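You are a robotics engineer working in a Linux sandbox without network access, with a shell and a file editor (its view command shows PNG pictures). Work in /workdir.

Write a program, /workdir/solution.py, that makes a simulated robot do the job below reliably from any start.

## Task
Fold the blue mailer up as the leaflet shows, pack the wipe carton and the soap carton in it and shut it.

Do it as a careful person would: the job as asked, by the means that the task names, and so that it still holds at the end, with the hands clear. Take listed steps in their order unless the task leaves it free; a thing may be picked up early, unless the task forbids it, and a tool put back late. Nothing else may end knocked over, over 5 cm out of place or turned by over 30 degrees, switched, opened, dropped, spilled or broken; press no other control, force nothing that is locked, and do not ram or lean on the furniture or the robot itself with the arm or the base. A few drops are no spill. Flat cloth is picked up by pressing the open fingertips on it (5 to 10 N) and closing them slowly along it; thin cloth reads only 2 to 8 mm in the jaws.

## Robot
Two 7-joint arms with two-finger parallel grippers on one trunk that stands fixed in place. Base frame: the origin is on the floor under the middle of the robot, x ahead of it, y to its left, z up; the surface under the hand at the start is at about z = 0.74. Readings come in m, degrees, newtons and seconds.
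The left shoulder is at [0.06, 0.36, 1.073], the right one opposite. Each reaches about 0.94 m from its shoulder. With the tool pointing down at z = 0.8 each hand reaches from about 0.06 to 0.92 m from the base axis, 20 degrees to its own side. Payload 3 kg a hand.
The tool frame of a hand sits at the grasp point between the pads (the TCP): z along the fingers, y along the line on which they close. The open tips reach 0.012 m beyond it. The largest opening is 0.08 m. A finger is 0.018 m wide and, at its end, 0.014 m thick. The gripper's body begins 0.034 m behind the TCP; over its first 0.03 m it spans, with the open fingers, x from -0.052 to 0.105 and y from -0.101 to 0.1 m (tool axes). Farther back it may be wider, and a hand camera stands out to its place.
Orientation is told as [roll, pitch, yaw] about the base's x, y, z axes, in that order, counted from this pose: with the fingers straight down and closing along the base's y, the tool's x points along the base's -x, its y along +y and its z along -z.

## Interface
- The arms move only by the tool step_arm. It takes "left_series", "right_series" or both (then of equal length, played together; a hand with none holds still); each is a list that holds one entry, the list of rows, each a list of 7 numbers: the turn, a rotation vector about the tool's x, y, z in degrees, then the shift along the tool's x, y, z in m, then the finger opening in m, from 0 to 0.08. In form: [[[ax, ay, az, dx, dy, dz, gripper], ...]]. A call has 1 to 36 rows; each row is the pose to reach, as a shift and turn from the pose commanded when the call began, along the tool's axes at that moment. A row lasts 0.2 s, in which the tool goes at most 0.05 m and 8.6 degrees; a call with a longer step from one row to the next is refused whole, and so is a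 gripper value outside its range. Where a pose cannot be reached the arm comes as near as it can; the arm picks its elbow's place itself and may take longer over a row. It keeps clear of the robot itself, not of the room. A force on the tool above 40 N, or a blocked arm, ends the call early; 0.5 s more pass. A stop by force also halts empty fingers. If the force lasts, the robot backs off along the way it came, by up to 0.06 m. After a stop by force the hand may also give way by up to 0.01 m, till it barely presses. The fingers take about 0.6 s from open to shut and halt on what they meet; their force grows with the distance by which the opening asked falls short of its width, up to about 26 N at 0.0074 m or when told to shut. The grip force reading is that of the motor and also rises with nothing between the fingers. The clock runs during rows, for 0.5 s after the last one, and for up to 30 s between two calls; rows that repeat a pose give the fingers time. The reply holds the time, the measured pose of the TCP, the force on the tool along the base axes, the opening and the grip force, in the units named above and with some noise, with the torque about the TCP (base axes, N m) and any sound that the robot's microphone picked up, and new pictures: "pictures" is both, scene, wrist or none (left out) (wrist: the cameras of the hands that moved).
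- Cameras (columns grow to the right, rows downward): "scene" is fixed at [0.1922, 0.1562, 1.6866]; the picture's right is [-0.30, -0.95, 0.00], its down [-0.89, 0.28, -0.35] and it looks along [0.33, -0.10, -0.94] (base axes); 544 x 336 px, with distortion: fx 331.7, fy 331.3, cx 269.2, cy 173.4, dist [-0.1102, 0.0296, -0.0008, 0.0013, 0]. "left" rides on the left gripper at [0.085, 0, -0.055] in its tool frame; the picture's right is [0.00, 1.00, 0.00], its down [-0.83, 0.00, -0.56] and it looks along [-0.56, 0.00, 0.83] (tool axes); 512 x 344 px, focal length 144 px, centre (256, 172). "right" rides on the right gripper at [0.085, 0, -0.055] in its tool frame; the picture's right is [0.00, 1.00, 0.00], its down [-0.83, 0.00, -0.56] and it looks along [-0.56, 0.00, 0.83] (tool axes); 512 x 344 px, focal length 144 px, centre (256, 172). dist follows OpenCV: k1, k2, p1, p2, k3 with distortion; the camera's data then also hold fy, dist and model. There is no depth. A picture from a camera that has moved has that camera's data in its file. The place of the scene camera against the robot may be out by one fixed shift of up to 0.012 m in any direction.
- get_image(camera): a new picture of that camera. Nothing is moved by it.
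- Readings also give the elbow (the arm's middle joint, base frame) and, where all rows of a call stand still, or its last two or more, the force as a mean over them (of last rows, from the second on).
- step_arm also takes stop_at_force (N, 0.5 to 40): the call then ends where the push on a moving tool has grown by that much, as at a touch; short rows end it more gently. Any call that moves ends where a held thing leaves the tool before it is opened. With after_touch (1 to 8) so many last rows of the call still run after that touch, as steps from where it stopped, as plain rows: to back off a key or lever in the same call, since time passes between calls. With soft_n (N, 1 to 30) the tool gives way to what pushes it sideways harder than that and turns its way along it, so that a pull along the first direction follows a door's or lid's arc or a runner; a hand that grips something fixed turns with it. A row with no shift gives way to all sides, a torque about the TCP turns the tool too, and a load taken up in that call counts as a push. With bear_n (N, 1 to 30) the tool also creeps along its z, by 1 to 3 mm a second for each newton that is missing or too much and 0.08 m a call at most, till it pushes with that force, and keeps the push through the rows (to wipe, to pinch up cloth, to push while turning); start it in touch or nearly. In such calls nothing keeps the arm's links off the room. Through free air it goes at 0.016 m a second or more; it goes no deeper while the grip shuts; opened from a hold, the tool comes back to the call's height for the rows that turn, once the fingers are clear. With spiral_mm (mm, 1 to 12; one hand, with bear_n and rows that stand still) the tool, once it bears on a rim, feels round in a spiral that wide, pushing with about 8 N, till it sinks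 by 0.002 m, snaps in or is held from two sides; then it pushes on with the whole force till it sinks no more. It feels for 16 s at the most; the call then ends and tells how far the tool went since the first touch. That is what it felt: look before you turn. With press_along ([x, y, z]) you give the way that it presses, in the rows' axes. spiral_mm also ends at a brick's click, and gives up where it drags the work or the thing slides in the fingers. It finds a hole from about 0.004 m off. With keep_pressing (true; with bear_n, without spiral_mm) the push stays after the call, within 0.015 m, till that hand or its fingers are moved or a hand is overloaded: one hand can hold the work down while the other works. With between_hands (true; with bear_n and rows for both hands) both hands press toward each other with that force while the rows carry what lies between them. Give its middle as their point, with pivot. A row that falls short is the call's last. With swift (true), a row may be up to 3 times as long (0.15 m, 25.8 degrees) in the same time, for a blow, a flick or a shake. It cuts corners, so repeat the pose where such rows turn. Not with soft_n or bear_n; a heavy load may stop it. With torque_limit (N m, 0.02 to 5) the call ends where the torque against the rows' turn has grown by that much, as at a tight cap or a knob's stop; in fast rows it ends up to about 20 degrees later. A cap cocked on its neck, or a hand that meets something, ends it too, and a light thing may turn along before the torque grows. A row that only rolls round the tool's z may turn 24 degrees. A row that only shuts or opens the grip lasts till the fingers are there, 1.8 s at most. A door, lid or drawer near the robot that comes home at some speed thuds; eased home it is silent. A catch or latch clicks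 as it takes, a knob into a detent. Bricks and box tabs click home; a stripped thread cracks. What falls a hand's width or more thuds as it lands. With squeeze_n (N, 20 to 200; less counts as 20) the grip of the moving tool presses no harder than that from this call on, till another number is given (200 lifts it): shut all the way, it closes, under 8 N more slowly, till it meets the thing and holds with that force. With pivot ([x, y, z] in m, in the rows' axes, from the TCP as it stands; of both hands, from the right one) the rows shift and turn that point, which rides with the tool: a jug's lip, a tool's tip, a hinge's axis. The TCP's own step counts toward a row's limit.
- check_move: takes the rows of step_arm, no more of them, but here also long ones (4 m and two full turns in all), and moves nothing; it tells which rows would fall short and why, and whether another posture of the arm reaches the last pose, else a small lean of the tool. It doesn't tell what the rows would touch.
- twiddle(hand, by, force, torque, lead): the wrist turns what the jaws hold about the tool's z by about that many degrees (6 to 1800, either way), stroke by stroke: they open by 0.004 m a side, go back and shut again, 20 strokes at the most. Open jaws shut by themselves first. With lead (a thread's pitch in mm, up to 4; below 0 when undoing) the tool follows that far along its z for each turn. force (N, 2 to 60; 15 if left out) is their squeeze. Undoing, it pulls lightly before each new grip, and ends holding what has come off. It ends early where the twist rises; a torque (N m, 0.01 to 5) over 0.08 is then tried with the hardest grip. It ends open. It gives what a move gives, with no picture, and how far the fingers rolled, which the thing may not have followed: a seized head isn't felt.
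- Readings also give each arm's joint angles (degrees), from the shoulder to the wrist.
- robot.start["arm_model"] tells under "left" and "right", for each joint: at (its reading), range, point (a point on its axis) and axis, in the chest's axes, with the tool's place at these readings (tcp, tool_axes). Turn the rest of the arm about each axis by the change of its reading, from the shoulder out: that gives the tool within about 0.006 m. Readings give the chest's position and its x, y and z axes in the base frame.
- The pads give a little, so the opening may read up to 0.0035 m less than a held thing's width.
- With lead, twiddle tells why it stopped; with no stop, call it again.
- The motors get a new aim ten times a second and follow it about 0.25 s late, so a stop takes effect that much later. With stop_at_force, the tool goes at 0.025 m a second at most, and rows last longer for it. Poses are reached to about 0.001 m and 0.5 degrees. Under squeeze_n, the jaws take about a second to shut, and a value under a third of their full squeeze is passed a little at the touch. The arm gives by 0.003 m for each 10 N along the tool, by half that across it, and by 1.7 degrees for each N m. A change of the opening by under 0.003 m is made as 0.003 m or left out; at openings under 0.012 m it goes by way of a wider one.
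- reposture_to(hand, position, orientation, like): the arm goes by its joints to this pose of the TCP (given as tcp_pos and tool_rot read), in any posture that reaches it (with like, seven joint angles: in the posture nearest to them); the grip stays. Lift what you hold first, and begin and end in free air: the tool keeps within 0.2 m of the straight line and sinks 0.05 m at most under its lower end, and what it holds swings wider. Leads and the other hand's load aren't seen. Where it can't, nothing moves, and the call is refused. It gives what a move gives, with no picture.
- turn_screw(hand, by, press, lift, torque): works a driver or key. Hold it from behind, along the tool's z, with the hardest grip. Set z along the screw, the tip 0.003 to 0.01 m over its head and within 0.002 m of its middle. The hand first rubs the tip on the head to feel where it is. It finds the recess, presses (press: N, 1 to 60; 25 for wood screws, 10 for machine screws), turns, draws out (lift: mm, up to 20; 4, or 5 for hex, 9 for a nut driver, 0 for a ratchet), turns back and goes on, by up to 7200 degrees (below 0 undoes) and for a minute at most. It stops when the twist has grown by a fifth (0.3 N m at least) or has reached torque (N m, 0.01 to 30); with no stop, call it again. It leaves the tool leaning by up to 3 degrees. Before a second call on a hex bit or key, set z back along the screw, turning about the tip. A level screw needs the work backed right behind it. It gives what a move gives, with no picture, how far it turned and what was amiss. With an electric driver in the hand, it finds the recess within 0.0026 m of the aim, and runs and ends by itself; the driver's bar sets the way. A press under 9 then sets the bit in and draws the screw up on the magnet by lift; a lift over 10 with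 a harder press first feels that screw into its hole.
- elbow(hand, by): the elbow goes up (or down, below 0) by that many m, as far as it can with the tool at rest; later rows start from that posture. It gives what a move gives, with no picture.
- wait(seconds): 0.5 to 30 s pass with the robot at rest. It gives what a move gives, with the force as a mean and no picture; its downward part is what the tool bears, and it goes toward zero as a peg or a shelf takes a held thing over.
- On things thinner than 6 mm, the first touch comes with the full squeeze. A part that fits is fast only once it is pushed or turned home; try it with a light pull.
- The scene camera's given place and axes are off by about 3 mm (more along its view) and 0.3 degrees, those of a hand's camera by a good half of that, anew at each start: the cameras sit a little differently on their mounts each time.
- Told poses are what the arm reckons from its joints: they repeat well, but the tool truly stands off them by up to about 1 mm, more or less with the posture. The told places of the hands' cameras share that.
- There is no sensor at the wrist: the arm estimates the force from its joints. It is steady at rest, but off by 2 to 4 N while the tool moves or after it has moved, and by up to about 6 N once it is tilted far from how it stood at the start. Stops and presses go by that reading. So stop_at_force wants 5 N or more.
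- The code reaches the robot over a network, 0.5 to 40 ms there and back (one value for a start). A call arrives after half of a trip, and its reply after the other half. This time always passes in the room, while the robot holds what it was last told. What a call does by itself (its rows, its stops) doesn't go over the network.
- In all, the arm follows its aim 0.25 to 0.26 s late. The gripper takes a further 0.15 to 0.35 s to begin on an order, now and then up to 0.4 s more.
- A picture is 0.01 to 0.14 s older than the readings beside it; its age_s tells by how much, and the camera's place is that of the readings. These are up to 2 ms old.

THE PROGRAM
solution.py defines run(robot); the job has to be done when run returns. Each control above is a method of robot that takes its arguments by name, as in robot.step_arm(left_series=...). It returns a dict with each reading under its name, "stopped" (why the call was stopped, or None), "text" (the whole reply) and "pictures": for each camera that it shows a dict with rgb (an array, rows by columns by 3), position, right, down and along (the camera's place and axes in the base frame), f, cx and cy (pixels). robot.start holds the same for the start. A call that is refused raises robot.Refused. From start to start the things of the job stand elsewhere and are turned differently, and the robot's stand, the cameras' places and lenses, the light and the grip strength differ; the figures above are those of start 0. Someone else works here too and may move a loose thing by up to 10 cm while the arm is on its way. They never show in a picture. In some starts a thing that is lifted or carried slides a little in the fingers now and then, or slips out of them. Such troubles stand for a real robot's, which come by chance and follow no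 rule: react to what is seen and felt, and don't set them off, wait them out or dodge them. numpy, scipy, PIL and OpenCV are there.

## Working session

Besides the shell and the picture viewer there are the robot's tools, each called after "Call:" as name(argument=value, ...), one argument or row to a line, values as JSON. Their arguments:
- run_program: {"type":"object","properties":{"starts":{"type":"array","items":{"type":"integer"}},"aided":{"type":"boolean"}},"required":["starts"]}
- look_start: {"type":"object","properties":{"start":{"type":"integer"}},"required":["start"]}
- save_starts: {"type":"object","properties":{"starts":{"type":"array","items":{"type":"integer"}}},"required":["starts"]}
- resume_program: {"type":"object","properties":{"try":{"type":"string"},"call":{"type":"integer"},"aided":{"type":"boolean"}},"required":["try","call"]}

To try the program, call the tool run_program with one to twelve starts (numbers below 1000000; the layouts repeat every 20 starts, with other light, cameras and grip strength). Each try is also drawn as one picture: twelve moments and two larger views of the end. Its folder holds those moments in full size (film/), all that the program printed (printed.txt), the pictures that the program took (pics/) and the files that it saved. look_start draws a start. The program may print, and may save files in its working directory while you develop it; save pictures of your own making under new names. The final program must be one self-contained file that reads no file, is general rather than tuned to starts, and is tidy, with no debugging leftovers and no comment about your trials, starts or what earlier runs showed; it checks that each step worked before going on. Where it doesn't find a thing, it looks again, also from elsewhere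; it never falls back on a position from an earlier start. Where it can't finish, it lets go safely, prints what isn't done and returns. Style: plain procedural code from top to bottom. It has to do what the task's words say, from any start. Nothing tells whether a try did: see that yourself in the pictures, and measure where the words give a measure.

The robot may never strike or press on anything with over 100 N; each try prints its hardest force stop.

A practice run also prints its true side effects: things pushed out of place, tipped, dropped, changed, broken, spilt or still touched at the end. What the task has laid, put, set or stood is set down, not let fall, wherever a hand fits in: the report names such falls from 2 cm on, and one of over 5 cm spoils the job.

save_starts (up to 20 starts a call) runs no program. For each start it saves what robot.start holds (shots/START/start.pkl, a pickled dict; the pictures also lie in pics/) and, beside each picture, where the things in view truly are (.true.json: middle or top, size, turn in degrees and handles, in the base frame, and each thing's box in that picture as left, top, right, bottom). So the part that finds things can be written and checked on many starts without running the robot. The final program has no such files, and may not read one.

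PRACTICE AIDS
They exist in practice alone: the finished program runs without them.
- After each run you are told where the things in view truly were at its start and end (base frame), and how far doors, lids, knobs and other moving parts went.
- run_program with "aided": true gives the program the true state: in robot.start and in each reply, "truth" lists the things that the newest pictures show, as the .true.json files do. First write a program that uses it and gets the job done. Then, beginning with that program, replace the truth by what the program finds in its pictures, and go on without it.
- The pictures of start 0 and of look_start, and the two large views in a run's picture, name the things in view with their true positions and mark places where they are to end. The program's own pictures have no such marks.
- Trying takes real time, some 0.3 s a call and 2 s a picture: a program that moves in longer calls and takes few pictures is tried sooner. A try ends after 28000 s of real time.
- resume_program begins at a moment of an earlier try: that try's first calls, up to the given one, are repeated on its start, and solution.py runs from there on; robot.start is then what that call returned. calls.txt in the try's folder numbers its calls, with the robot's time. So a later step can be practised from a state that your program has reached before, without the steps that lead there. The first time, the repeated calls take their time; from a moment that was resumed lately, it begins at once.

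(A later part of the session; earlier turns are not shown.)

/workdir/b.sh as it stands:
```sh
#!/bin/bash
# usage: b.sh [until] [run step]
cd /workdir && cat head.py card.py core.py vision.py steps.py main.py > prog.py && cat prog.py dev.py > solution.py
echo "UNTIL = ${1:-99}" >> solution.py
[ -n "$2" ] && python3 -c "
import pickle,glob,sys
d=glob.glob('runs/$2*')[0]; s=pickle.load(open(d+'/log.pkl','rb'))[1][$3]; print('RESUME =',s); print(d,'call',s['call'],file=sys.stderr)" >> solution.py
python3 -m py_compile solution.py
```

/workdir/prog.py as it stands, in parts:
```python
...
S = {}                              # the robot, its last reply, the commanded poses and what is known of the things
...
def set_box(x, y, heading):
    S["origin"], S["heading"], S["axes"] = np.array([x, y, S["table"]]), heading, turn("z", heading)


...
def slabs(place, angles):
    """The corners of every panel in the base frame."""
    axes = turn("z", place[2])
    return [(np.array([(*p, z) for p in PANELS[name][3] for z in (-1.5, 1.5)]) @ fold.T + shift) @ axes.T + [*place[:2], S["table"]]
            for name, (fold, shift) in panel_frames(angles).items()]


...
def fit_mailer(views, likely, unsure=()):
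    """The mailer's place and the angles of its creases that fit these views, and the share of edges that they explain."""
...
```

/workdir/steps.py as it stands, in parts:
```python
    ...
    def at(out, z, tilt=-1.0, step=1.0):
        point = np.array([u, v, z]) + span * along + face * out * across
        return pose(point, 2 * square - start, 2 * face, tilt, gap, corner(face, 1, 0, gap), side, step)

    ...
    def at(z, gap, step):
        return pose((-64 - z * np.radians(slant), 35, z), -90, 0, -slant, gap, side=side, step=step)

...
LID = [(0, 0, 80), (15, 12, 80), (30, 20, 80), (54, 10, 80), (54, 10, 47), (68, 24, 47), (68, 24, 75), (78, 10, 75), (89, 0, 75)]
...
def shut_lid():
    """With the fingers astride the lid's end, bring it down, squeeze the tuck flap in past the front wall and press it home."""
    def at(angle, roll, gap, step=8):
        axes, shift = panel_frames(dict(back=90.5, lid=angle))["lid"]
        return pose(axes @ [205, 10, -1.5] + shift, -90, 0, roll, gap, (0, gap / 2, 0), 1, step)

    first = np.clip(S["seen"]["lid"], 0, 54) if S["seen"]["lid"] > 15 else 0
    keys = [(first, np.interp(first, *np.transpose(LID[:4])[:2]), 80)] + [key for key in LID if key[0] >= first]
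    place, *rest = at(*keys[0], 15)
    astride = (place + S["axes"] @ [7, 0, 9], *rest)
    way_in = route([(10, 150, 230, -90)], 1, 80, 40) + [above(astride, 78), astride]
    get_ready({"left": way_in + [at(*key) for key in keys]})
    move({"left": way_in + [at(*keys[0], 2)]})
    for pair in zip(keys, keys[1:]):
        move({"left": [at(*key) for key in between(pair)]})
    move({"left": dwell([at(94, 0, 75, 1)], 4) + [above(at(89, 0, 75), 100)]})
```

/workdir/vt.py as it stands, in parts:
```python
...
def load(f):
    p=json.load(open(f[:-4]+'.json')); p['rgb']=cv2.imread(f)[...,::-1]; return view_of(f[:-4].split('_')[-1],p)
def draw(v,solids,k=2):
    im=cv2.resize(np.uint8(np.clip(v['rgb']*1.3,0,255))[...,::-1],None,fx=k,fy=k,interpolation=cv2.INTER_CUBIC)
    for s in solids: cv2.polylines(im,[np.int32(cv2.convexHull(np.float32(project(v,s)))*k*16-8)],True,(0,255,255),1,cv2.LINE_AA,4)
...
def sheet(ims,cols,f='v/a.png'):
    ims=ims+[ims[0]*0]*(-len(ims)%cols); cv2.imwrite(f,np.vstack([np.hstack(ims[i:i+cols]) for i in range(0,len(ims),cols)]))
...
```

```bash
cd /workdir; python3 lg.py 051 284 316 l tf llw rlw fw bw box | cut -c1-210; cat runs/047*/printed.txt | cut -c1-200 | tail -22; ls old
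```

```text
285 shut_lid:945 L25,10,144 e0.9,-0.1,1.6 F-0,-1,4 w80.1 l=0.7 tf=91.0 llw=90.7 rlw=90.1 fw=90.1 bw=89.7 box -1,-1,1 1 t0 
286 shut_lid:947 L25,10,144 e0.9,-0.0,1.6 F-0,-1,4 w80.1 l=0.7 tf=91.0 llw=90.7 rlw=90.1 fw=90.1 bw=89.7 box -1,-1,1 1 t0 
287 shut_lid:947 L6,10,134 e0.8,-0.2,2.0 F0,0,5 w80.1 l=11.8 tf=91.0 llw=90.7 rlw=90.1 fw=90.1 bw=91.2 box -2,-1,1 1 t0 
288 shut_lid:947 L-12,10,122 e0.4,-0.1,3.1 F-0,-0,6 w80.1 l=24.9 tf=91.0 llw=90.7 rlw=90.1 fw=90.1 bw=91.2 box -4,-1,1 1 t0 
289 shut_lid:947 L-38,10,105 e0.8,-0.4,0.9 F1,-2,3 w80.1 l=49.7 tf=90.8 llw=90.6 rlw=90.0 fw=90.1 bw=91.2 box -5,-1,1 1 t0 
290 shut_lid:947 L-22,10,107 e0.5,-0.3,0.3 F-0,1,1 w46.9 l=47.1 tf=129.5 llw=90.6 rlw=90.0 fw=90.1 bw=91.2 box -12,-2,1 -0 t0 
291 shut_lid:947 L-29,10,86 e0.6,0.1,0.9 F-1,-1,5 w47.3 l=62.3 tf=130.3 llw=90.6 rlw=90.0 fw=90.1 bw=91.2 box -12,-2,1 -0 t0 
292 shut_lid:947 L-41,10,81 e1.5,-0.4,2.2 F2,-1,5 w74.6 l=61.2 tf=102.9 llw=90.6 rlw=90.0 fw=87.9 bw=91.2 box -12,-1,2 1 t1 
293 shut_lid:947 L-45,10,86 e3.8,-0.3,10.5 F3,2,24 w76.3 l=62.9 tf=99.9 llw=90.6 rlw=90.0 fw=87.3 bw=91.2 box -14,-2,1 -0 t0 
294 shut_lid:947 L-44,10,87 e5.9,-0.1,20.3 F-0,-3,4 w74.8 l=62.9 tf=94.2 llw=90.6 rlw=90.0 fw=89.2 bw=91.0 box -15,-2,1 -0 t0 
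295 shut_lid:947 L-51,9,70 e0.6,-0.8,3.2 F2,0,10 w75.0 R-23,-251,160 e-1.6,-1.5,0.4 F-1,2,2 w79.6 l=85.1 tf=66.4 llw=90.6 rlw=90.0 fw=91.2 bw=91.2 box -16,-3,1 -0 t0 
296 shut_lid:948 L-51,11,166 e0.8,0.6,-0.9 F-0,-1,1 w74.6 l=53.3 tf=73.2 llw=90.5 rlw=90.0 fw=91.1 bw=91.2 box -18,-2,1 1 t0 
297 park:194 L-19,250,158 e0.8,0.0,-2.0 F-1,-1,-0 w79.6 R-21,-252,160 e-1.4,-1.8,0.0 F0,-0,1 w79.6 l=53.3 tf=73.2 llw=90.5 rlw=90.0 fw=91.1 bw=91.2 box -18,-2,1 1 t0 
301 get_ready:273 L-16,251,309 e3.9,1.0,-1.0 F0,0,-1 w79.6 l=53.3 tf=73.2 llw=90.5 rlw=90.0 fw=91.1 bw=91.2 box -0,-1,1 0 t0 
302 get_ready:274 l=53.3 tf=73.2 llw=90.5 rlw=90.0 fw=91.1 bw=91.2 box -0,-1,1 0 t0 
303 get_ready:276 L-20,250,160 e-0.1,0.1,0.1 F0,-1,2 w79.6 l=53.3 tf=73.2 llw=90.5 rlw=90.0 fw=91.1 bw=91.2 box -0,-1,1 0 t0 
304 shut_lid:945 L-37,10,106 e-0.3,0.1,0.0 F-0,-1,-0 w79.6 l=54.0 tf=82.1 llw=90.5 rlw=90.0 fw=91.0 bw=91.2 box -0,-1,1 0 t0 
305 shut_lid:947 L-39,10,104 e-0.3,-0.4,0.1 F1,-2,-1 w79.6 l=53.4 tf=82.3 llw=90.5 rlw=90.0 fw=91.0 bw=91.2 box -0,-1,1 0 t0 
306 shut_lid:947 L-23,10,107 e-0.3,0.4,0.3 F-2,-1,1 w46.6 l=56.3 tf=105.7 llw=90.5 rlw=89.9 fw=90.8 bw=91.2 box 7,-1,1 -1 t0 
307 shut_lid:947 L-29,9,93 e1.0,-1.1,7.5 F4,1,23 w50.4 l=62.5 tf=103.6 llw=90.5 rlw=89.9 fw=90.4 bw=91.2 box 8,-1,1 0 t0 
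308 shut_lid:947 L-43,10,79 e0.2,0.2,-0.2 F0,-0,0 w74.8 l=68.2 tf=90.6 llw=90.5 rlw=89.9 fw=89.2 bw=91.2 box 3,-2,1 0 t0 
309 shut_lid:947 L-50,10,76 e-0.1,-0.2,0.7 F-0,-3,2 w74.8 l=77.1 tf=83.5 llw=90.5 rlw=89.9 fw=89.5 bw=91.2 box 3,-2,1 0 t0 
310 shut_lid:947 L-52,10,70 e0.1,-0.1,3.5 F-1,-2,9 w74.6 l=85.4 tf=64.3 llw=90.5 rlw=89.9 fw=91.2 bw=91.2 box 3,-2,1 0 t0 
311 shut_lid:948 L-52,10,167 e-0.1,0.2,0.4 F-1,0,-2 w74.8 l=54.3 tf=72.6 llw=90.5 rlw=89.9 fw=91.1 bw=91.2 box 2,-1,1 0 t0 
312 park:194 L-20,250,160 e-0.4,0.1,0.4 F0,-2,0 w79.6 R-22,-251,160 e-1.9,-1.2,-0.4 F-2,3,0 w79.6 l=54.3 tf=72.6 llw=90.5 rlw=89.9 fw=91.1 bw=91.2 box 2,-1,1 0 t0 
316 shut_lid:945 L-38,10,105 e0.2,-0.3,0.1 F1,-1,1 w79.6 l=54.8 tf=80.9 llw=90.5 rlw=89.9 fw=91.0 bw=91.2 box 0,-0,1 -0 t0 
on L [ 27.7  10.8 144.1] e [0.9 0.9 1.1] F [1 3 5] w79.4 l=-0.3 tf=91.2 llw=88.4 rlw=89.0 box [ 0 -1  1] 0.0 0
(15, 47, 12, 80) L [  8.1  10.4 134.3] e [0.5 0.4 2.7] F [ 3 -1  7] w80.0 l=11.3 tf=91.2 llw=88.4 rlw=89.0 box [ 0 -1  1] 0.0 0
(30, 45, 20, 80) L [-11.   10.4 124.3] e [-0.2  0.4  3.5] F [3 0 7] w80.0 l=22.2 tf=91.2 llw=88.4 rlw=89.0 box [-6 -1  1] 1.0 0
(56, 40, 10, 80) L [-43.7  10.2 107.3] e [-0.1  0.2  0.6] F [1 1 3] w79.6 l=48.5 tf=91.0 llw=88.4 rlw=89.0 box [-11  -1   1] 1.0 0
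(56, 40, 10, 42) L [-25.9  10.8 110.3] e [-1.   0.8  0.3] F [-3  0  2] w41.0 l=44.1 tf=137.1 llw=88.4 rlw=88.9 box [-21  -1   1] 0.0 0
(70, 40, 24, 42) L [-33.6  10.6  88.6] e [-0.4  0.6  1.7] F [-2  1  6] w41.4 l=60.8 tf=138.0 llw=88.4 rlw=88.9 box [-19  -1   1] 0.0 0
(70, 40, 24, 70) L [-46.4  11.2  82.1] e [-0.4  1.2  0.8] F [1 1 4] w70.1 l=61.8 tf=106.0 llw=88.4 rlw=88.9 box [-18  -1   1] 0.0 0
(78, 35, 0, 70) L [-58.   10.6  85.6] e [-0.5  0.6  0.3] F [0 2 3] w69.9 l=72.1 tf=102.1 llw=88.6 rlw=88.9 box [-22  -1   1] 0.0 0
(90, 25, 0, 70) L [-69.7  10.7  68.5] e [0.2 0.7 1.6] F [2 0 4] w69.9 l=86.8 tf=93.9 llw=88.9 rlw=89.0 box [-30  -2   1] 1.0 0
pressed L [-69.7  10.5  63.4] e [-0.   0.5  3.5] F [-2  2 12] w69.5 l=90.9 tf=90.7 llw=89.1 rlw=89.1 box [-30  -2   1] 1.0 0
free L [-70.8  11.3 159.2] e [-1.   1.3 -0.7] F [1 0 0] w69.7 l=90.8 tf=90.7 llw=89.1 rlw=89.1 box [-30  -1   1] 1.0 0
end l=90.8 tf=90.7 fw=89.2 bw=91.2 box [-30  -1   1] 1.0 0
[('l', 33)]
core.py
dev.py
main_048.py
sim.py
steps.py
steps_048.py
vision.py
```

View /workdir/runs/051_start14/film.png

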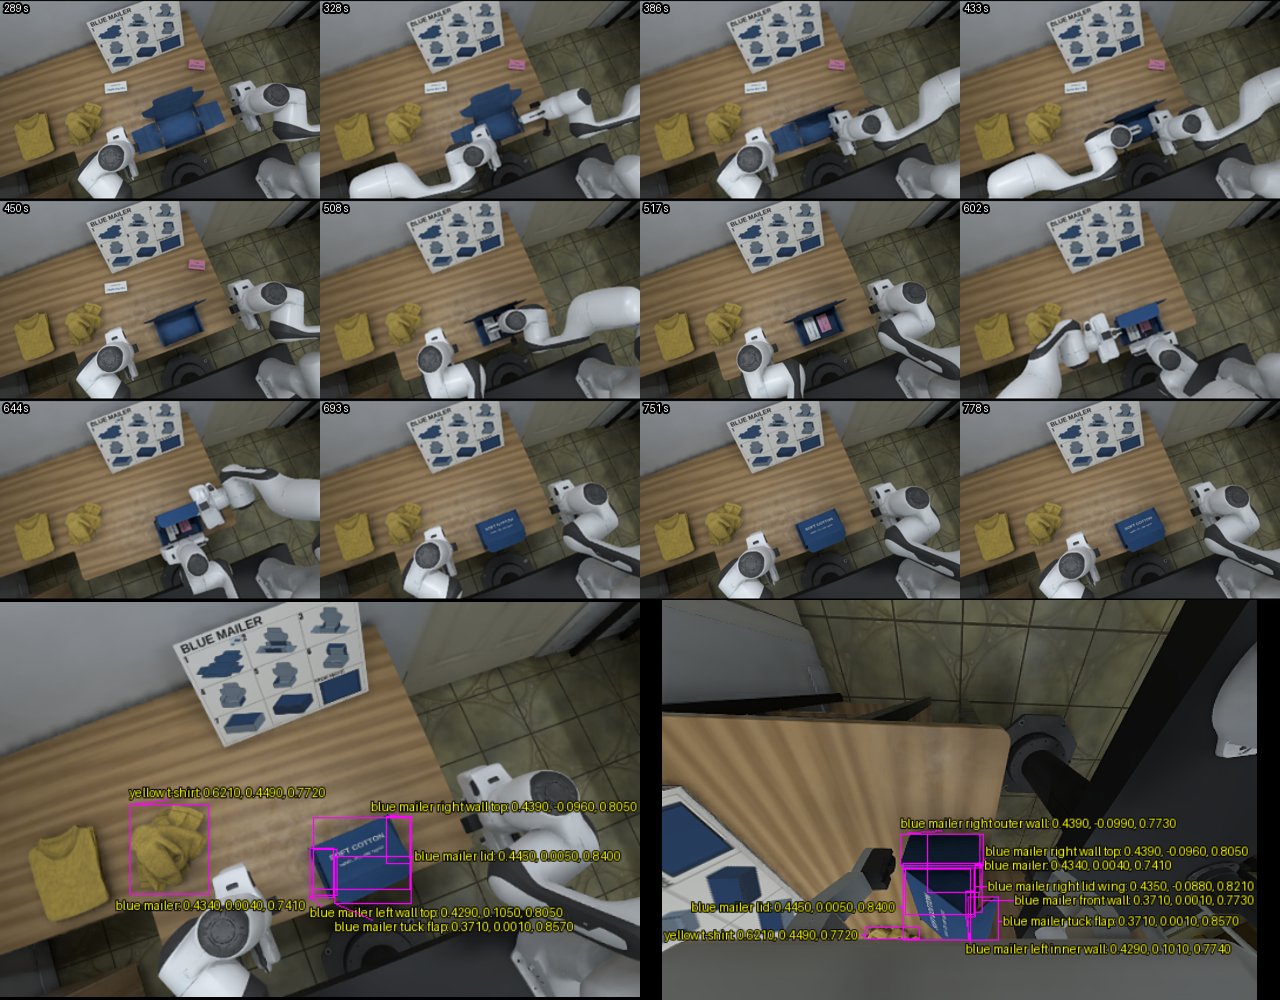

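```bash
cd /workdir && python3 - <<'E'
s=open('steps.py').read()
a=s.index('LID = ['); b=s.index('\n',a)
s=s[:a]+"LID = [(0, 0, 80), (15, 12, 80), (30, 20, 76), (54, 33, 48), (62, 32, 48), (78, 8, 48), (80, 0, 80), (89, 0, 80)]"+s[b:]
s=s.replace("keys = [(first, np.interp(first, *np.transpose(LID[:4])[:2]), 80)]","keys = [(first, min(first, 15), 80)]")
open('steps.py','w').write(s)
E
./b.sh 99 051 15; ls runs/051_start14/pics | grep png | head -24 | tr '\n' ' '
```

```text
227_scene.png 229_left.png 230_right.png 231_scene.png 237_left.png 239_left.png 246_left.png 252_left.png 253_right.png 254_scene.png 260_right.png 262_right.png 269_right.png 275_left.png 276_right.png 277_scene.png 279_left.png 280_right.png 281_scene.png 298_left.png 299_right.png 300_scene.png 311_left.png 312_right.png runs/051_start14 call 284
```

Call:
resume_program(
  try="051_start14",
  call=284,
  aided=true,
)

```text
start 14: the program ran to its end; ended at 689 s after 19 calls; force stops 0; side effects: none; picture: runs/052_start14/film.png
truly, at the start (base frame, m): blue mailer middle [0.52, 0.01, 0.741], turned -90.0 degrees; wipe carton middle [0.744, 0.233, 0.749], turned 77.0 degrees; blue mailer inside top [0.524, 0.01, 0.743], turned -90.0 degrees; soap carton middle [0.713, -0.208, 0.749], turned 64.0 degrees; blue mailer right back ear middle [0.614, -0.119, 0.741], turned to 0.0 degrees (shut 90.0, open 0.0); blue mailer right wall top middle [0.52, -0.16, 0.741], turned to 0.0 degrees (shut 90.0, open 0.0); blue mailer right inner wall middle [0.52, -0.194, 0.741], turned to 0.0 degrees (shut 90.0, open 0.0); blue mailer right outer wall middle [0.52, -0.125, 0.741], turned to 0.0 degrees (shut 90.0, open 0.0); blue mailer right lid wing middle [0.711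, -0.106, 0.741], turned to 0.0 degrees (shut 90.0, open 0.0); blue mailer right front ear middle [0.426, -0.119, 0.741], turned to -0.0 degrees (shut 90.0, open 0.0); blue mailer back wall middle [0.616, 0.01, 0.741], turned to -0.0 degrees (shut 90.0, open 0.0); blue mailer left inner wall middle [0.52, 0.214, 0.741], turned to 0.0 degrees (shut 90.0, open 0.0); blue mailer left wall top middle [0.52, 0.18, 0.741], turned to 0.0 degrees (shut 90.0, open 0.0); blue mailer left outer wall middle [0.52, 0.145, 0.741], turned to 0.0 degrees (shut 90.0, open 0.0); blue mailer left front ear middle [0.426, 0.139, 0.741], turned to -0.0 degrees (shut 90.0, open 0.0); blue mailer lid middle [0.709, 0.01, 0.741], turned to 0.0 degrees (shut 90.0, open 0.0)
truly, at the end (base frame, m): blue mailer middle [0.471, 0.006, 0.741], turned -89.0 degrees; wipe carton middle [0.474, 0.041, 0.752], turned -178.0 degrees; blue mailer right lid wing middle [0.471, -0.087, 0.821], turned to 89.4 degrees (shut 90.0, open 0.0); blue mailer left lid wing middle [0.466, 0.097, 0.821], turned to 90.5 degrees (shut 90.0, open 0.0); blue mailer right wall top middle [0.473, -0.095, 0.805], turned to 87.7 degrees (shut 90.0, open 0.0); blue mailer left wall top middle [0.469, 0.106, 0.805], turned to 89.9 degrees (shut 90.0, open 0.0); blue mailer right outer wall middle [0.473, -0.098, 0.773], turned to 89.6 degrees (shut 90.0, open 0.0); blue mailer left outer wall middle [0.469, 0.109, 0.773], turned to 89.6 degrees (shut 90.0, open 0.0); blue mailer right inner wall middle [0.473, -0.091, 0.774], turned to 91.7 degrees (shut 90.0, open 0.0); blue mailer left inner wall middle [0.469, 0.102, 0.774], turned to 89.5 degrees (shut 90.0, open 0.0); blue mailer tuck flap middle [0.405, 0.004, 0.884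], turned to 14.8 degrees (shut 90.0, open 0.0); blue mailer lid middle [0.483, 0.006, 0.84], turned to 55.1 degrees (shut 90.0, open 0.0); blue mailer front wall middle [0.407, 0.004, 0.773], turned to 90.9 degrees (shut 90.0, open 0.0); yellow t-shirt middle [0.621, 0.449, 0.772], its own corners (two of the hem, then the upper outer ends) [[0.542, 0.445, 0.741], [0.614, 0.453, 0.741], [0.67, 0.351, 0.741], [0.566, 0.526, 0.741]], the middle of its top edge [0.705, 0.427, 0.745], 20% lying open
truly, parts that move: blue mailer right back ear turns from 90 (shut) to 0 (open) degrees: 0 at the start, 0 to 0 on the way, 0 at the end; blue mailer right wall top turns from 90 (shut) to 0 (open) degrees: 0 at the start, 0 to 88.4 on the way, 87.7 at the end; blue mailer right inner wall turns from 90 (shut) to 0 (open) degrees: 0 at the start, 0 to 91.7 on the way, 91.7 at the end; blue mailer right outer wall turns from 90 (shut) to 0 (open) degrees: 0 at the start, 0 to 89.6 on the way, 89.6 at the end; blue mailer right lid wing turns from 90 (shut) to 0 (open) degrees: 0 at the start, 0 to 154 on the way, 89.4 at the end; blue mailer right front ear turns from 90 (shut) to 0 (open) degrees: -0 at the start, -0 to -0 on the way, -0 at the end; blue mailer back wall turns from 90 (shut) to 0 (open) degrees: -0 at the start, -0 to 91.2 on the way, 90.6 at the end; blue mailer left inner wall turns from 90 (shut) to 0 (open) degrees: 0 at the start, 0 to 89.5 on the way, 89.5 at the end
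   [444   6   1] e [-0.7  1.   0.6] q0.89 c1
15 shut lid @288 t659 !296 stopped in row 1 (left hand): the held thing left the tool
   [471   7   1] e [-0.4  0.6  0.4] l 102/55 q0.74 c0
The mailer is folded, packed and shut.
```

```bash
cd /workdir; python3 lg.py 052 284 316 l tf llw rlw fw bw box | cut -c1-210
```

```text
285 park:194 L-19,250,160 e0.9,-0.5,-0.3 F-1,-0,0 w80.1 R-20,-250,160 e-0.1,-0.3,-0.4 F-1,1,-0 w79.6 l=-0.5 tf=91.0 llw=90.7 rlw=89.5 fw=90.0 bw=89.5 box 0,-1,1 -0 t0 
289 shut_lid:945 L25,10,144 e0.5,-0.4,1.7 F1,1,4 w80.1 l=0.7 tf=91.0 llw=90.7 rlw=89.5 fw=90.0 bw=89.9 box -0,-1,1 0 t0 
290 shut_lid:947 L25,10,144 e0.6,-0.4,1.7 F1,0,4 w80.1 l=0.7 tf=91.0 llw=90.6 rlw=89.5 fw=90.0 bw=89.9 box -0,-1,1 0 t0 
291 shut_lid:947 L6,9,134 e0.8,-1.1,2.2 F2,-2,4 w80.1 l=11.2 tf=91.0 llw=90.6 rlw=89.5 fw=90.0 bw=91.2 box -2,-2,1 0 t0 
292 shut_lid:947 L-10,9,123 e0.2,-1.3,3.9 F0,-0,8 w77.0 l=23.2 tf=91.0 llw=90.6 rlw=89.5 fw=90.0 bw=91.2 box -4,-2,1 0 t0 
293 shut_lid:947 L-20,8,103 e-1.1,-1.5,5.1 F-4,-1,13 w51.7 l=46.6 tf=91.0 llw=90.6 rlw=89.4 fw=90.0 bw=91.0 box -4,-2,1 0 t0 
294 shut_lid:947 L-25,8,98 e0.3,-1.7,8.8 F-7,1,16 w54.3 l=50.5 tf=86.7 llw=90.6 rlw=89.4 fw=90.0 bw=91.0 box -4,-2,2 0 t0 
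295 shut_lid:947 L-35,8,85 e0.8,-1.9,6.7 F-4,-0,13 w74.1 l=89.0 tf=15.6 llw=90.6 rlw=89.4 fw=90.1 bw=89.8 box 2,-3,21 0 t18 
296 shut_lid:947 L-36,9,80 e15.7,-1.1,1.0 F-3,-1,3 w48.4 l=81.0 tf=-13.7 llw=90.5 rlw=89.4 fw=90.3 bw=89.9 box 33,-1,1 0 t0 
297 shut_lid:947 L-53,10,80 e0.4,0.2,0.6 F2,-1,0 w79.9 R-20,-250,160 e0.1,-0.1,-0.2 F0,2,0 w79.6 l=81.6 tf=14.7 llw=90.5 rlw=89.4 fw=90.3 bw=91.2 box 29,-0,1 0 t0 
298 shut_lid:947 L-54,10,68 e0.0,0.4,1.3 F-1,-0,4 w79.4 l=87.8 tf=14.8 llw=90.5 rlw=89.4 fw=90.3 bw=91.2 box 29,-0,1 0 t0 
299 shut_lid:948 L-52,10,166 e-0.1,-0.2,-0.5 F-1,-1,-0 w75.5 l=55.1 tf=14.8 llw=90.5 rlw=89.4 fw=90.9 bw=90.6 box 27,-0,1 0 t0 
300 park:194 L-20,251,160 e0.1,1.1,-0.5 F-1,-2,-1 w80.1 R-20,-250,160 e-0.2,-0.2,-0.3 F-0,2,0 w79.6 l=55.1 tf=14.8 llw=90.5 rlw=89.4 fw=90.9 bw=90.6 box 27,-0,1 0 t0 
```

```bash
cd /workdir && python3 - <<'E'
s=open('steps.py').read()
a=s.index('LID = ['); b=s.index('\n',a)
s=s[:a]+"LID = [(0, 0, 80), (15, 12, 80), (30, 20, 80), (56, 8, 80), (57, 8, 46), (67, 20, 46), (79, 5, 46), (81, 0, 80), (89, 0, 80)]"+s[b:]
s=s.replace("at(94, 0, 75, 1)","at(94, 0, 80, 1)").replace("at(89, 0, 75)","at(89, 0, 80)")
open('steps.py','w').write(s)
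E
./b.sh 99 051 15; cat vt.py; ls runs/052_start14/pics | grep png | tr '\n' ' '
```

```text
import json,pickle,time,glob,sys
exec(open('head.py').read()+open('card.py').read()+open('vision.py').read())
from scipy.optimize import least_squares
np.set_printoptions(precision=1, suppress=True, linewidth=200)
LAY=pickle.load(open('layouts.pkl','rb'))
S.update(table=740.,errors={c:np.zeros(6) for c in ('left','right','scene')},angles={})
def load(f):
    p=json.load(open(f[:-4]+'.json')); p['rgb']=cv2.imread(f)[...,::-1]; return view_of(f[:-4].split('_')[-1],p)
def draw(v,solids,k=2):
    im=cv2.resize(np.uint8(np.clip(v['rgb']*1.3,0,255))[...,::-1],None,fx=k,fy=k,interpolation=cv2.INTER_CUBIC)
    for s in solids: cv2.polylines(im,[np.int32(cv2.convexHull(np.float32(project(v,s)))*k*16-8)],True,(0,255,255),1,cv2.LINE_AA,4)
    for p,r in zip(v['edge'],misfit([v],solids)): cv2.circle(im,tuple(np.int32(p*k)),1,(0,255,0) if abs(r)<1 else (0,0,255) if r>0 else (255,0,255),-1)
    return im[30*k:310*k,:512*k] if v['camera']=='scene' else im[::-1,::-1][45*k:325*k]
def sheet(ims,cols,f='v/a.png'):
    ims=ims+[ims[0]*0]*(-len(ims)%cols); cv2.imwrite(f,np.vstack([np.hstack(ims[i:i+cols]) for i in range(0,len(ims),cols)]))
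def truth(n): b=LAY[n]['blue mailer']; return np.array([1000*b['centre'][0],1000*b['centre'][1],b['yaw']+90.])
333_scene.png 335_left.png 336_right.png 337_scene.png 350_left.png 351_right.png 352_scene.png runs/051_start14 call 284
```

Call:
resume_program(
  try="051_start14",
  call=284,
  aided=true,
)

```text
start 14: the program ran to its end; ended at 689 s after 19 calls; force stops 0; side effects: none; picture: runs/053_start14/film.png
truly, at the start (base frame, m): blue mailer middle [0.52, 0.01, 0.741], turned -90.0 degrees; wipe carton middle [0.744, 0.233, 0.749], turned 77.0 degrees; blue mailer inside top [0.524, 0.01, 0.743], turned -90.0 degrees; soap carton middle [0.713, -0.208, 0.749], turned 64.0 degrees; blue mailer right back ear middle [0.614, -0.119, 0.741], turned to 0.0 degrees (shut 90.0, open 0.0); blue mailer right wall top middle [0.52, -0.16, 0.741], turned to 0.0 degrees (shut 90.0, open 0.0); blue mailer right inner wall middle [0.52, -0.194, 0.741], turned to 0.0 degrees (shut 90.0, open 0.0); blue mailer right outer wall middle [0.52, -0.125, 0.741], turned to 0.0 degrees (shut 90.0, open 0.0); blue mailer right lid wing middle [0.711, -0.106, 0.741], turned to 0.0 degrees (shut 90.0, open 0.0); blue mailer right front ear middle [0.426, -0.119, 0.741], turned to -0.0 degrees (shut 90.0, open 0.0); blue mailer back wall middle [0.616, 0.01, 0.741], turned to -0.0 degrees (shut 90.0, open 0.0); blue mailer left inner wall middle [0.52, 0.214, 0.741], turned to 0.0 degrees (shut 90.0, open 0.0); blue mailer left wall top middle [0.52, 0.18, 0.741], turned to 0.0 degrees (shut 90.0, open 0.0); blue mailer left outer wall middle [0.52, 0.145, 0.741], turned to 0.0 degrees (shut 90.0, open 0.0); blue mailer left front ear middle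 [0.426, 0.139, 0.741], turned to -0.0 degrees (shut 90.0, open 0.0); blue mailer lid middle [0.709, 0.01, 0.741], turned to 0.0 degrees (shut 90.0, open 0.0)
truly, at the end (base frame, m): blue mailer right wall top middle [0.426, -0.097, 0.805], turned to 87.9 degrees (shut 90.0, open 0.0); blue mailer left wall top middle [0.421, 0.103, 0.805], turned to 90.0 degrees (shut 90.0, open 0.0); blue mailer right outer wall middle [0.426, -0.1, 0.773], turned to 89.6 degrees (shut 90.0, open 0.0); blue mailer left outer wall middle [0.421, 0.107, 0.773], turned to 89.6 degrees (shut 90.0, open 0.0); blue mailer right inner wall middle [0.426, -0.093, 0.774], turned to 91.4 degrees (shut 90.0, open 0.0); blue mailer left inner wall middle [0.421, 0.099, 0.773], turned to 89.3 degrees (shut 90.0, open 0.0); blue mailer lid middle [0.424, 0.003, 0.802], turned to 91.0 degrees (shut 90.0, open 0.0); blue mailer front wall middle [0.359, 0.001, 0.773], turned to 89.3 degrees (shut 90.0, open 0.0); yellow t-shirt middle [0.621, 0.449, 0.772], its own corners (two of the hem, then the upper outer ends) [[0.542, 0.445, 0.741], [0.614, 0.453, 0.741], [0.67, 0.351, 0.741], [0.566, 0.526, 0.741]], the middle of its top edge [0.705, 0.427, 0.745], 20% lying open
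truly, parts that move: blue mailer right back ear turns from 90 (shut) to 0 (open) degrees: 0 at the start, 0 to 0 on the way, 0 at the end; blue mailer right wall top turns from 90 (shut) to 0 (open) degrees: 0 at the start, 0 to 88.3 on the way, 87.9 at the end; blue mailer right inner wall turns from 90 (shut) to 0 (open) degrees: 0 at the start, 0 to 91.4 on the way, 91.4 at the end; blue mailer right outer wall turns from 90 (shut) to 0 (open) degrees: 0 at the start, 0 to 89.6 on the way, 89.6 at the end; blue mailer right lid wing turns from 90 (shut) to 0 (open) degrees: 0 at the start, 0 to 89.5 on the way, 89.4 at the end; blue mailer right front ear turns from 90 (shut) to 0 (open) degrees: -0 at the start, -0 to -0 on the way, -0 at the end; blue mailer back wall turns from 90 (shut) to 0 (open) degrees: -0 at the start, -0 to 91.2 on the way, 91.2 at the end; blue mailer left inner wall turns from 90 (shut) to 0 (open) degrees: 0 at the start, 0 to 89.3 on the way, 89.3 at the end
   [444   6   1] e [-0.6  1.1  0.7] q0.89 c1
15 shut lid @288 t659   [423   4   1] e [-0.6  1.4  0.5] l 93/91 q0.89 c0
The mailer is folded, packed and shut.
```

```bash
cd /workdir; python3 lg.py 053 284 316 l tf fw bw box | cut -c1-210
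```

```text
285 park:194 L-19,250,160 e0.9,-0.5,-0.3 F-1,-0,0 w80.1 R-20,-250,160 e-0.1,-0.3,-0.4 F-1,1,-0 w79.6 l=-0.5 tf=91.0 fw=90.0 bw=89.5 box 0,-1,1 -0 t0 
289 shut_lid:945 L25,9,144 e0.5,-0.7,1.7 F0,-1,3 w80.1 l=1.1 tf=91.0 fw=90.0 bw=89.7 box 1,-1,1 -1 t0 
290 shut_lid:947 L25,9,144 e0.7,-0.7,1.7 F0,-0,3 w80.1 l=1.0 tf=91.0 fw=90.0 bw=89.7 box 1,-1,1 -1 t0 
291 shut_lid:947 L6,9,134 e0.8,-0.9,2.3 F2,-1,3 w80.1 l=11.4 tf=91.0 fw=90.0 bw=91.2 box -1,-1,1 0 t0 
292 shut_lid:947 L-11,9,123 e1.2,-1.0,4.0 F-0,-3,10 w80.1 l=23.4 tf=91.0 fw=90.0 bw=91.2 box -4,-1,1 0 t0 
293 shut_lid:947 L-40,9,105 e0.6,-0.7,1.8 F0,-1,3 w80.1 l=50.3 tf=90.8 fw=90.0 bw=91.2 box -7,-2,1 0 t0 
294 shut_lid:947 L-24,9,106 e0.3,-0.7,1.1 F-4,-1,2 w45.8 l=48.0 tf=132.8 fw=90.0 bw=91.2 box -15,-3,1 0 t0 
295 shut_lid:947 L-29,9,89 e0.5,-0.6,1.6 F-1,-1,5 w46.2 l=59.3 tf=134.1 fw=90.0 bw=91.2 box -15,-3,1 0 t0 
296 shut_lid:947 L-34,9,85 e1.3,-1.0,6.4 F-2,1,15 w45.8 l=69.3 tf=168.9 fw=90.0 bw=90.8 box -15,-3,1 0 t0 
297 shut_lid:947 L-53,9,79 e0.8,-1.0,1.8 F-1,-2,1 w80.1 l=75.3 tf=101.0 fw=90.0 bw=91.2 box -20,-3,1 0 t0 
298 shut_lid:947 L-54,9,69 e0.1,-0.9,2.2 F-1,-0,4 w79.9 l=86.0 tf=96.9 fw=89.8 bw=91.1 box -20,-3,1 0 t0 
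299 shut_lid:948 L-54,10,167 e0.9,-0.4,0.2 F0,-1,-1 w80.1 l=91.0 tf=94.4 fw=89.3 bw=91.2 box -20,-3,1 0 t0 
300 park:194 L-20,250,160 e0.1,-0.3,-0.2 F-1,-2,-0 w80.1 R-20,-251,160 e0.1,-0.7,-0.4 F0,2,-0 w79.6 l=91.0 tf=94.4 fw=89.3 bw=91.2 box -20,-3,1 0 t0 
```

```bash
cd /workdir && python3 - <<'E'
s=open('steps.py').read()
a=s.index('LID = ['); b=s.index('\n',a)
s=s[:a]+"LID = [(0, 0, 80), (15, 12, 80), (30, 20, 80), (56, 8, 80), (57, 8, 47), (67, 20, 49), (79, 6, 66), (83, 0, 80), (89, 0, 80)]"+s[b:]
open('steps.py','w').write(s)
E
cat > t7.py <<'E'
from vt import *
st=pickle.load(open('runs/051_start14/log.pkl','rb'))[1][15]
S['errors']={k:np.array(v) for k,v in st['errors'].items()}; S['angles']=st['angles']
ims=[]
for run in ('051','052','053'):
    fs=sorted(glob.glob('runs/%s*/pics/*.png'%run))[-3:]
    views=[load(f) for f in fs]
    for hoped in ({'lid':90},{'lid':90,'tuck':91}):
        set_box(*st['box'])
        for ang in (S['angles']|hoped,S['angles'],S['angles']|{'lid':50}):
            p,a,q=fit_mailer(views,ang,hoped); print(run,list(hoped),p,round(a['lid']),round(a['tuck']),round(a['back']),round(q,2))
    set_box(*st['box']); p,a,q=fit_mailer(views,S['angles']|{'lid':90},{'lid':90})
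    ims+=[draw(v,slabs(p,a),1) for v in views]
sheet(ims,3)
E
python3 t7.py && python3 -c "
import cv2,numpy as np
ims=[cv2.imread('runs/051_start14/pics/%s.png'%n) for n in ('239_left','246_left','262_right','269_right')]
cv2.imwrite('v/b.png',np.vstack([np.hstack(ims[:2]),np.hstack(ims[2:])]))"
```

```text
051 ['lid'] [433.8   5.5   3.1] 54 71 91 0.86
051 ['lid'] [433.8   5.3   3.1] 54 71 91 0.86
051 ['lid'] [433.8   5.4   3.1] 54 71 91 0.86
051 ['lid', 'tuck'] [433.8   5.5   3.1] 54 71 91 0.86
051 ['lid', 'tuck'] [433.8   5.3   3.1] 54 71 91 0.86
051 ['lid', 'tuck'] [433.8   5.3   3.1] 54 71 91 0.86
052 ['lid'] [470.6   6.6   1.4] 102 91 91 0.74
052 ['lid'] [470.6   6.5   1.4] 55 111 91 0.76
052 ['lid'] [470.8   6.4   1.4] 54 15 91 0.89
052 ['lid', 'tuck'] [470.7   6.6   1.4] 101 70 91 0.74
052 ['lid', 'tuck'] [470.7   6.5   1.4] 55 115 91 0.76
052 ['lid', 'tuck'] [470.8   6.4   1.4] 54 15 91 0.89
053 ['lid'] [423.4   4.3   1.5] 93 91 91 0.89
053 ['lid'] [423.4   4.3   1.5] 93 91 91 0.89
053 ['lid'] [423.4   4.3   1.5] 93 91 91 0.89
053 ['lid', 'tuck'] [423.4   4.3   1.5] 93 91 91 0.89
053 ['lid', 'tuck'] [423.4   4.3   1.5] 102 91 91 0.89
053 ['lid', 'tuck'] [423.4   4.3   1.5] 93 91 91 0.89
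```

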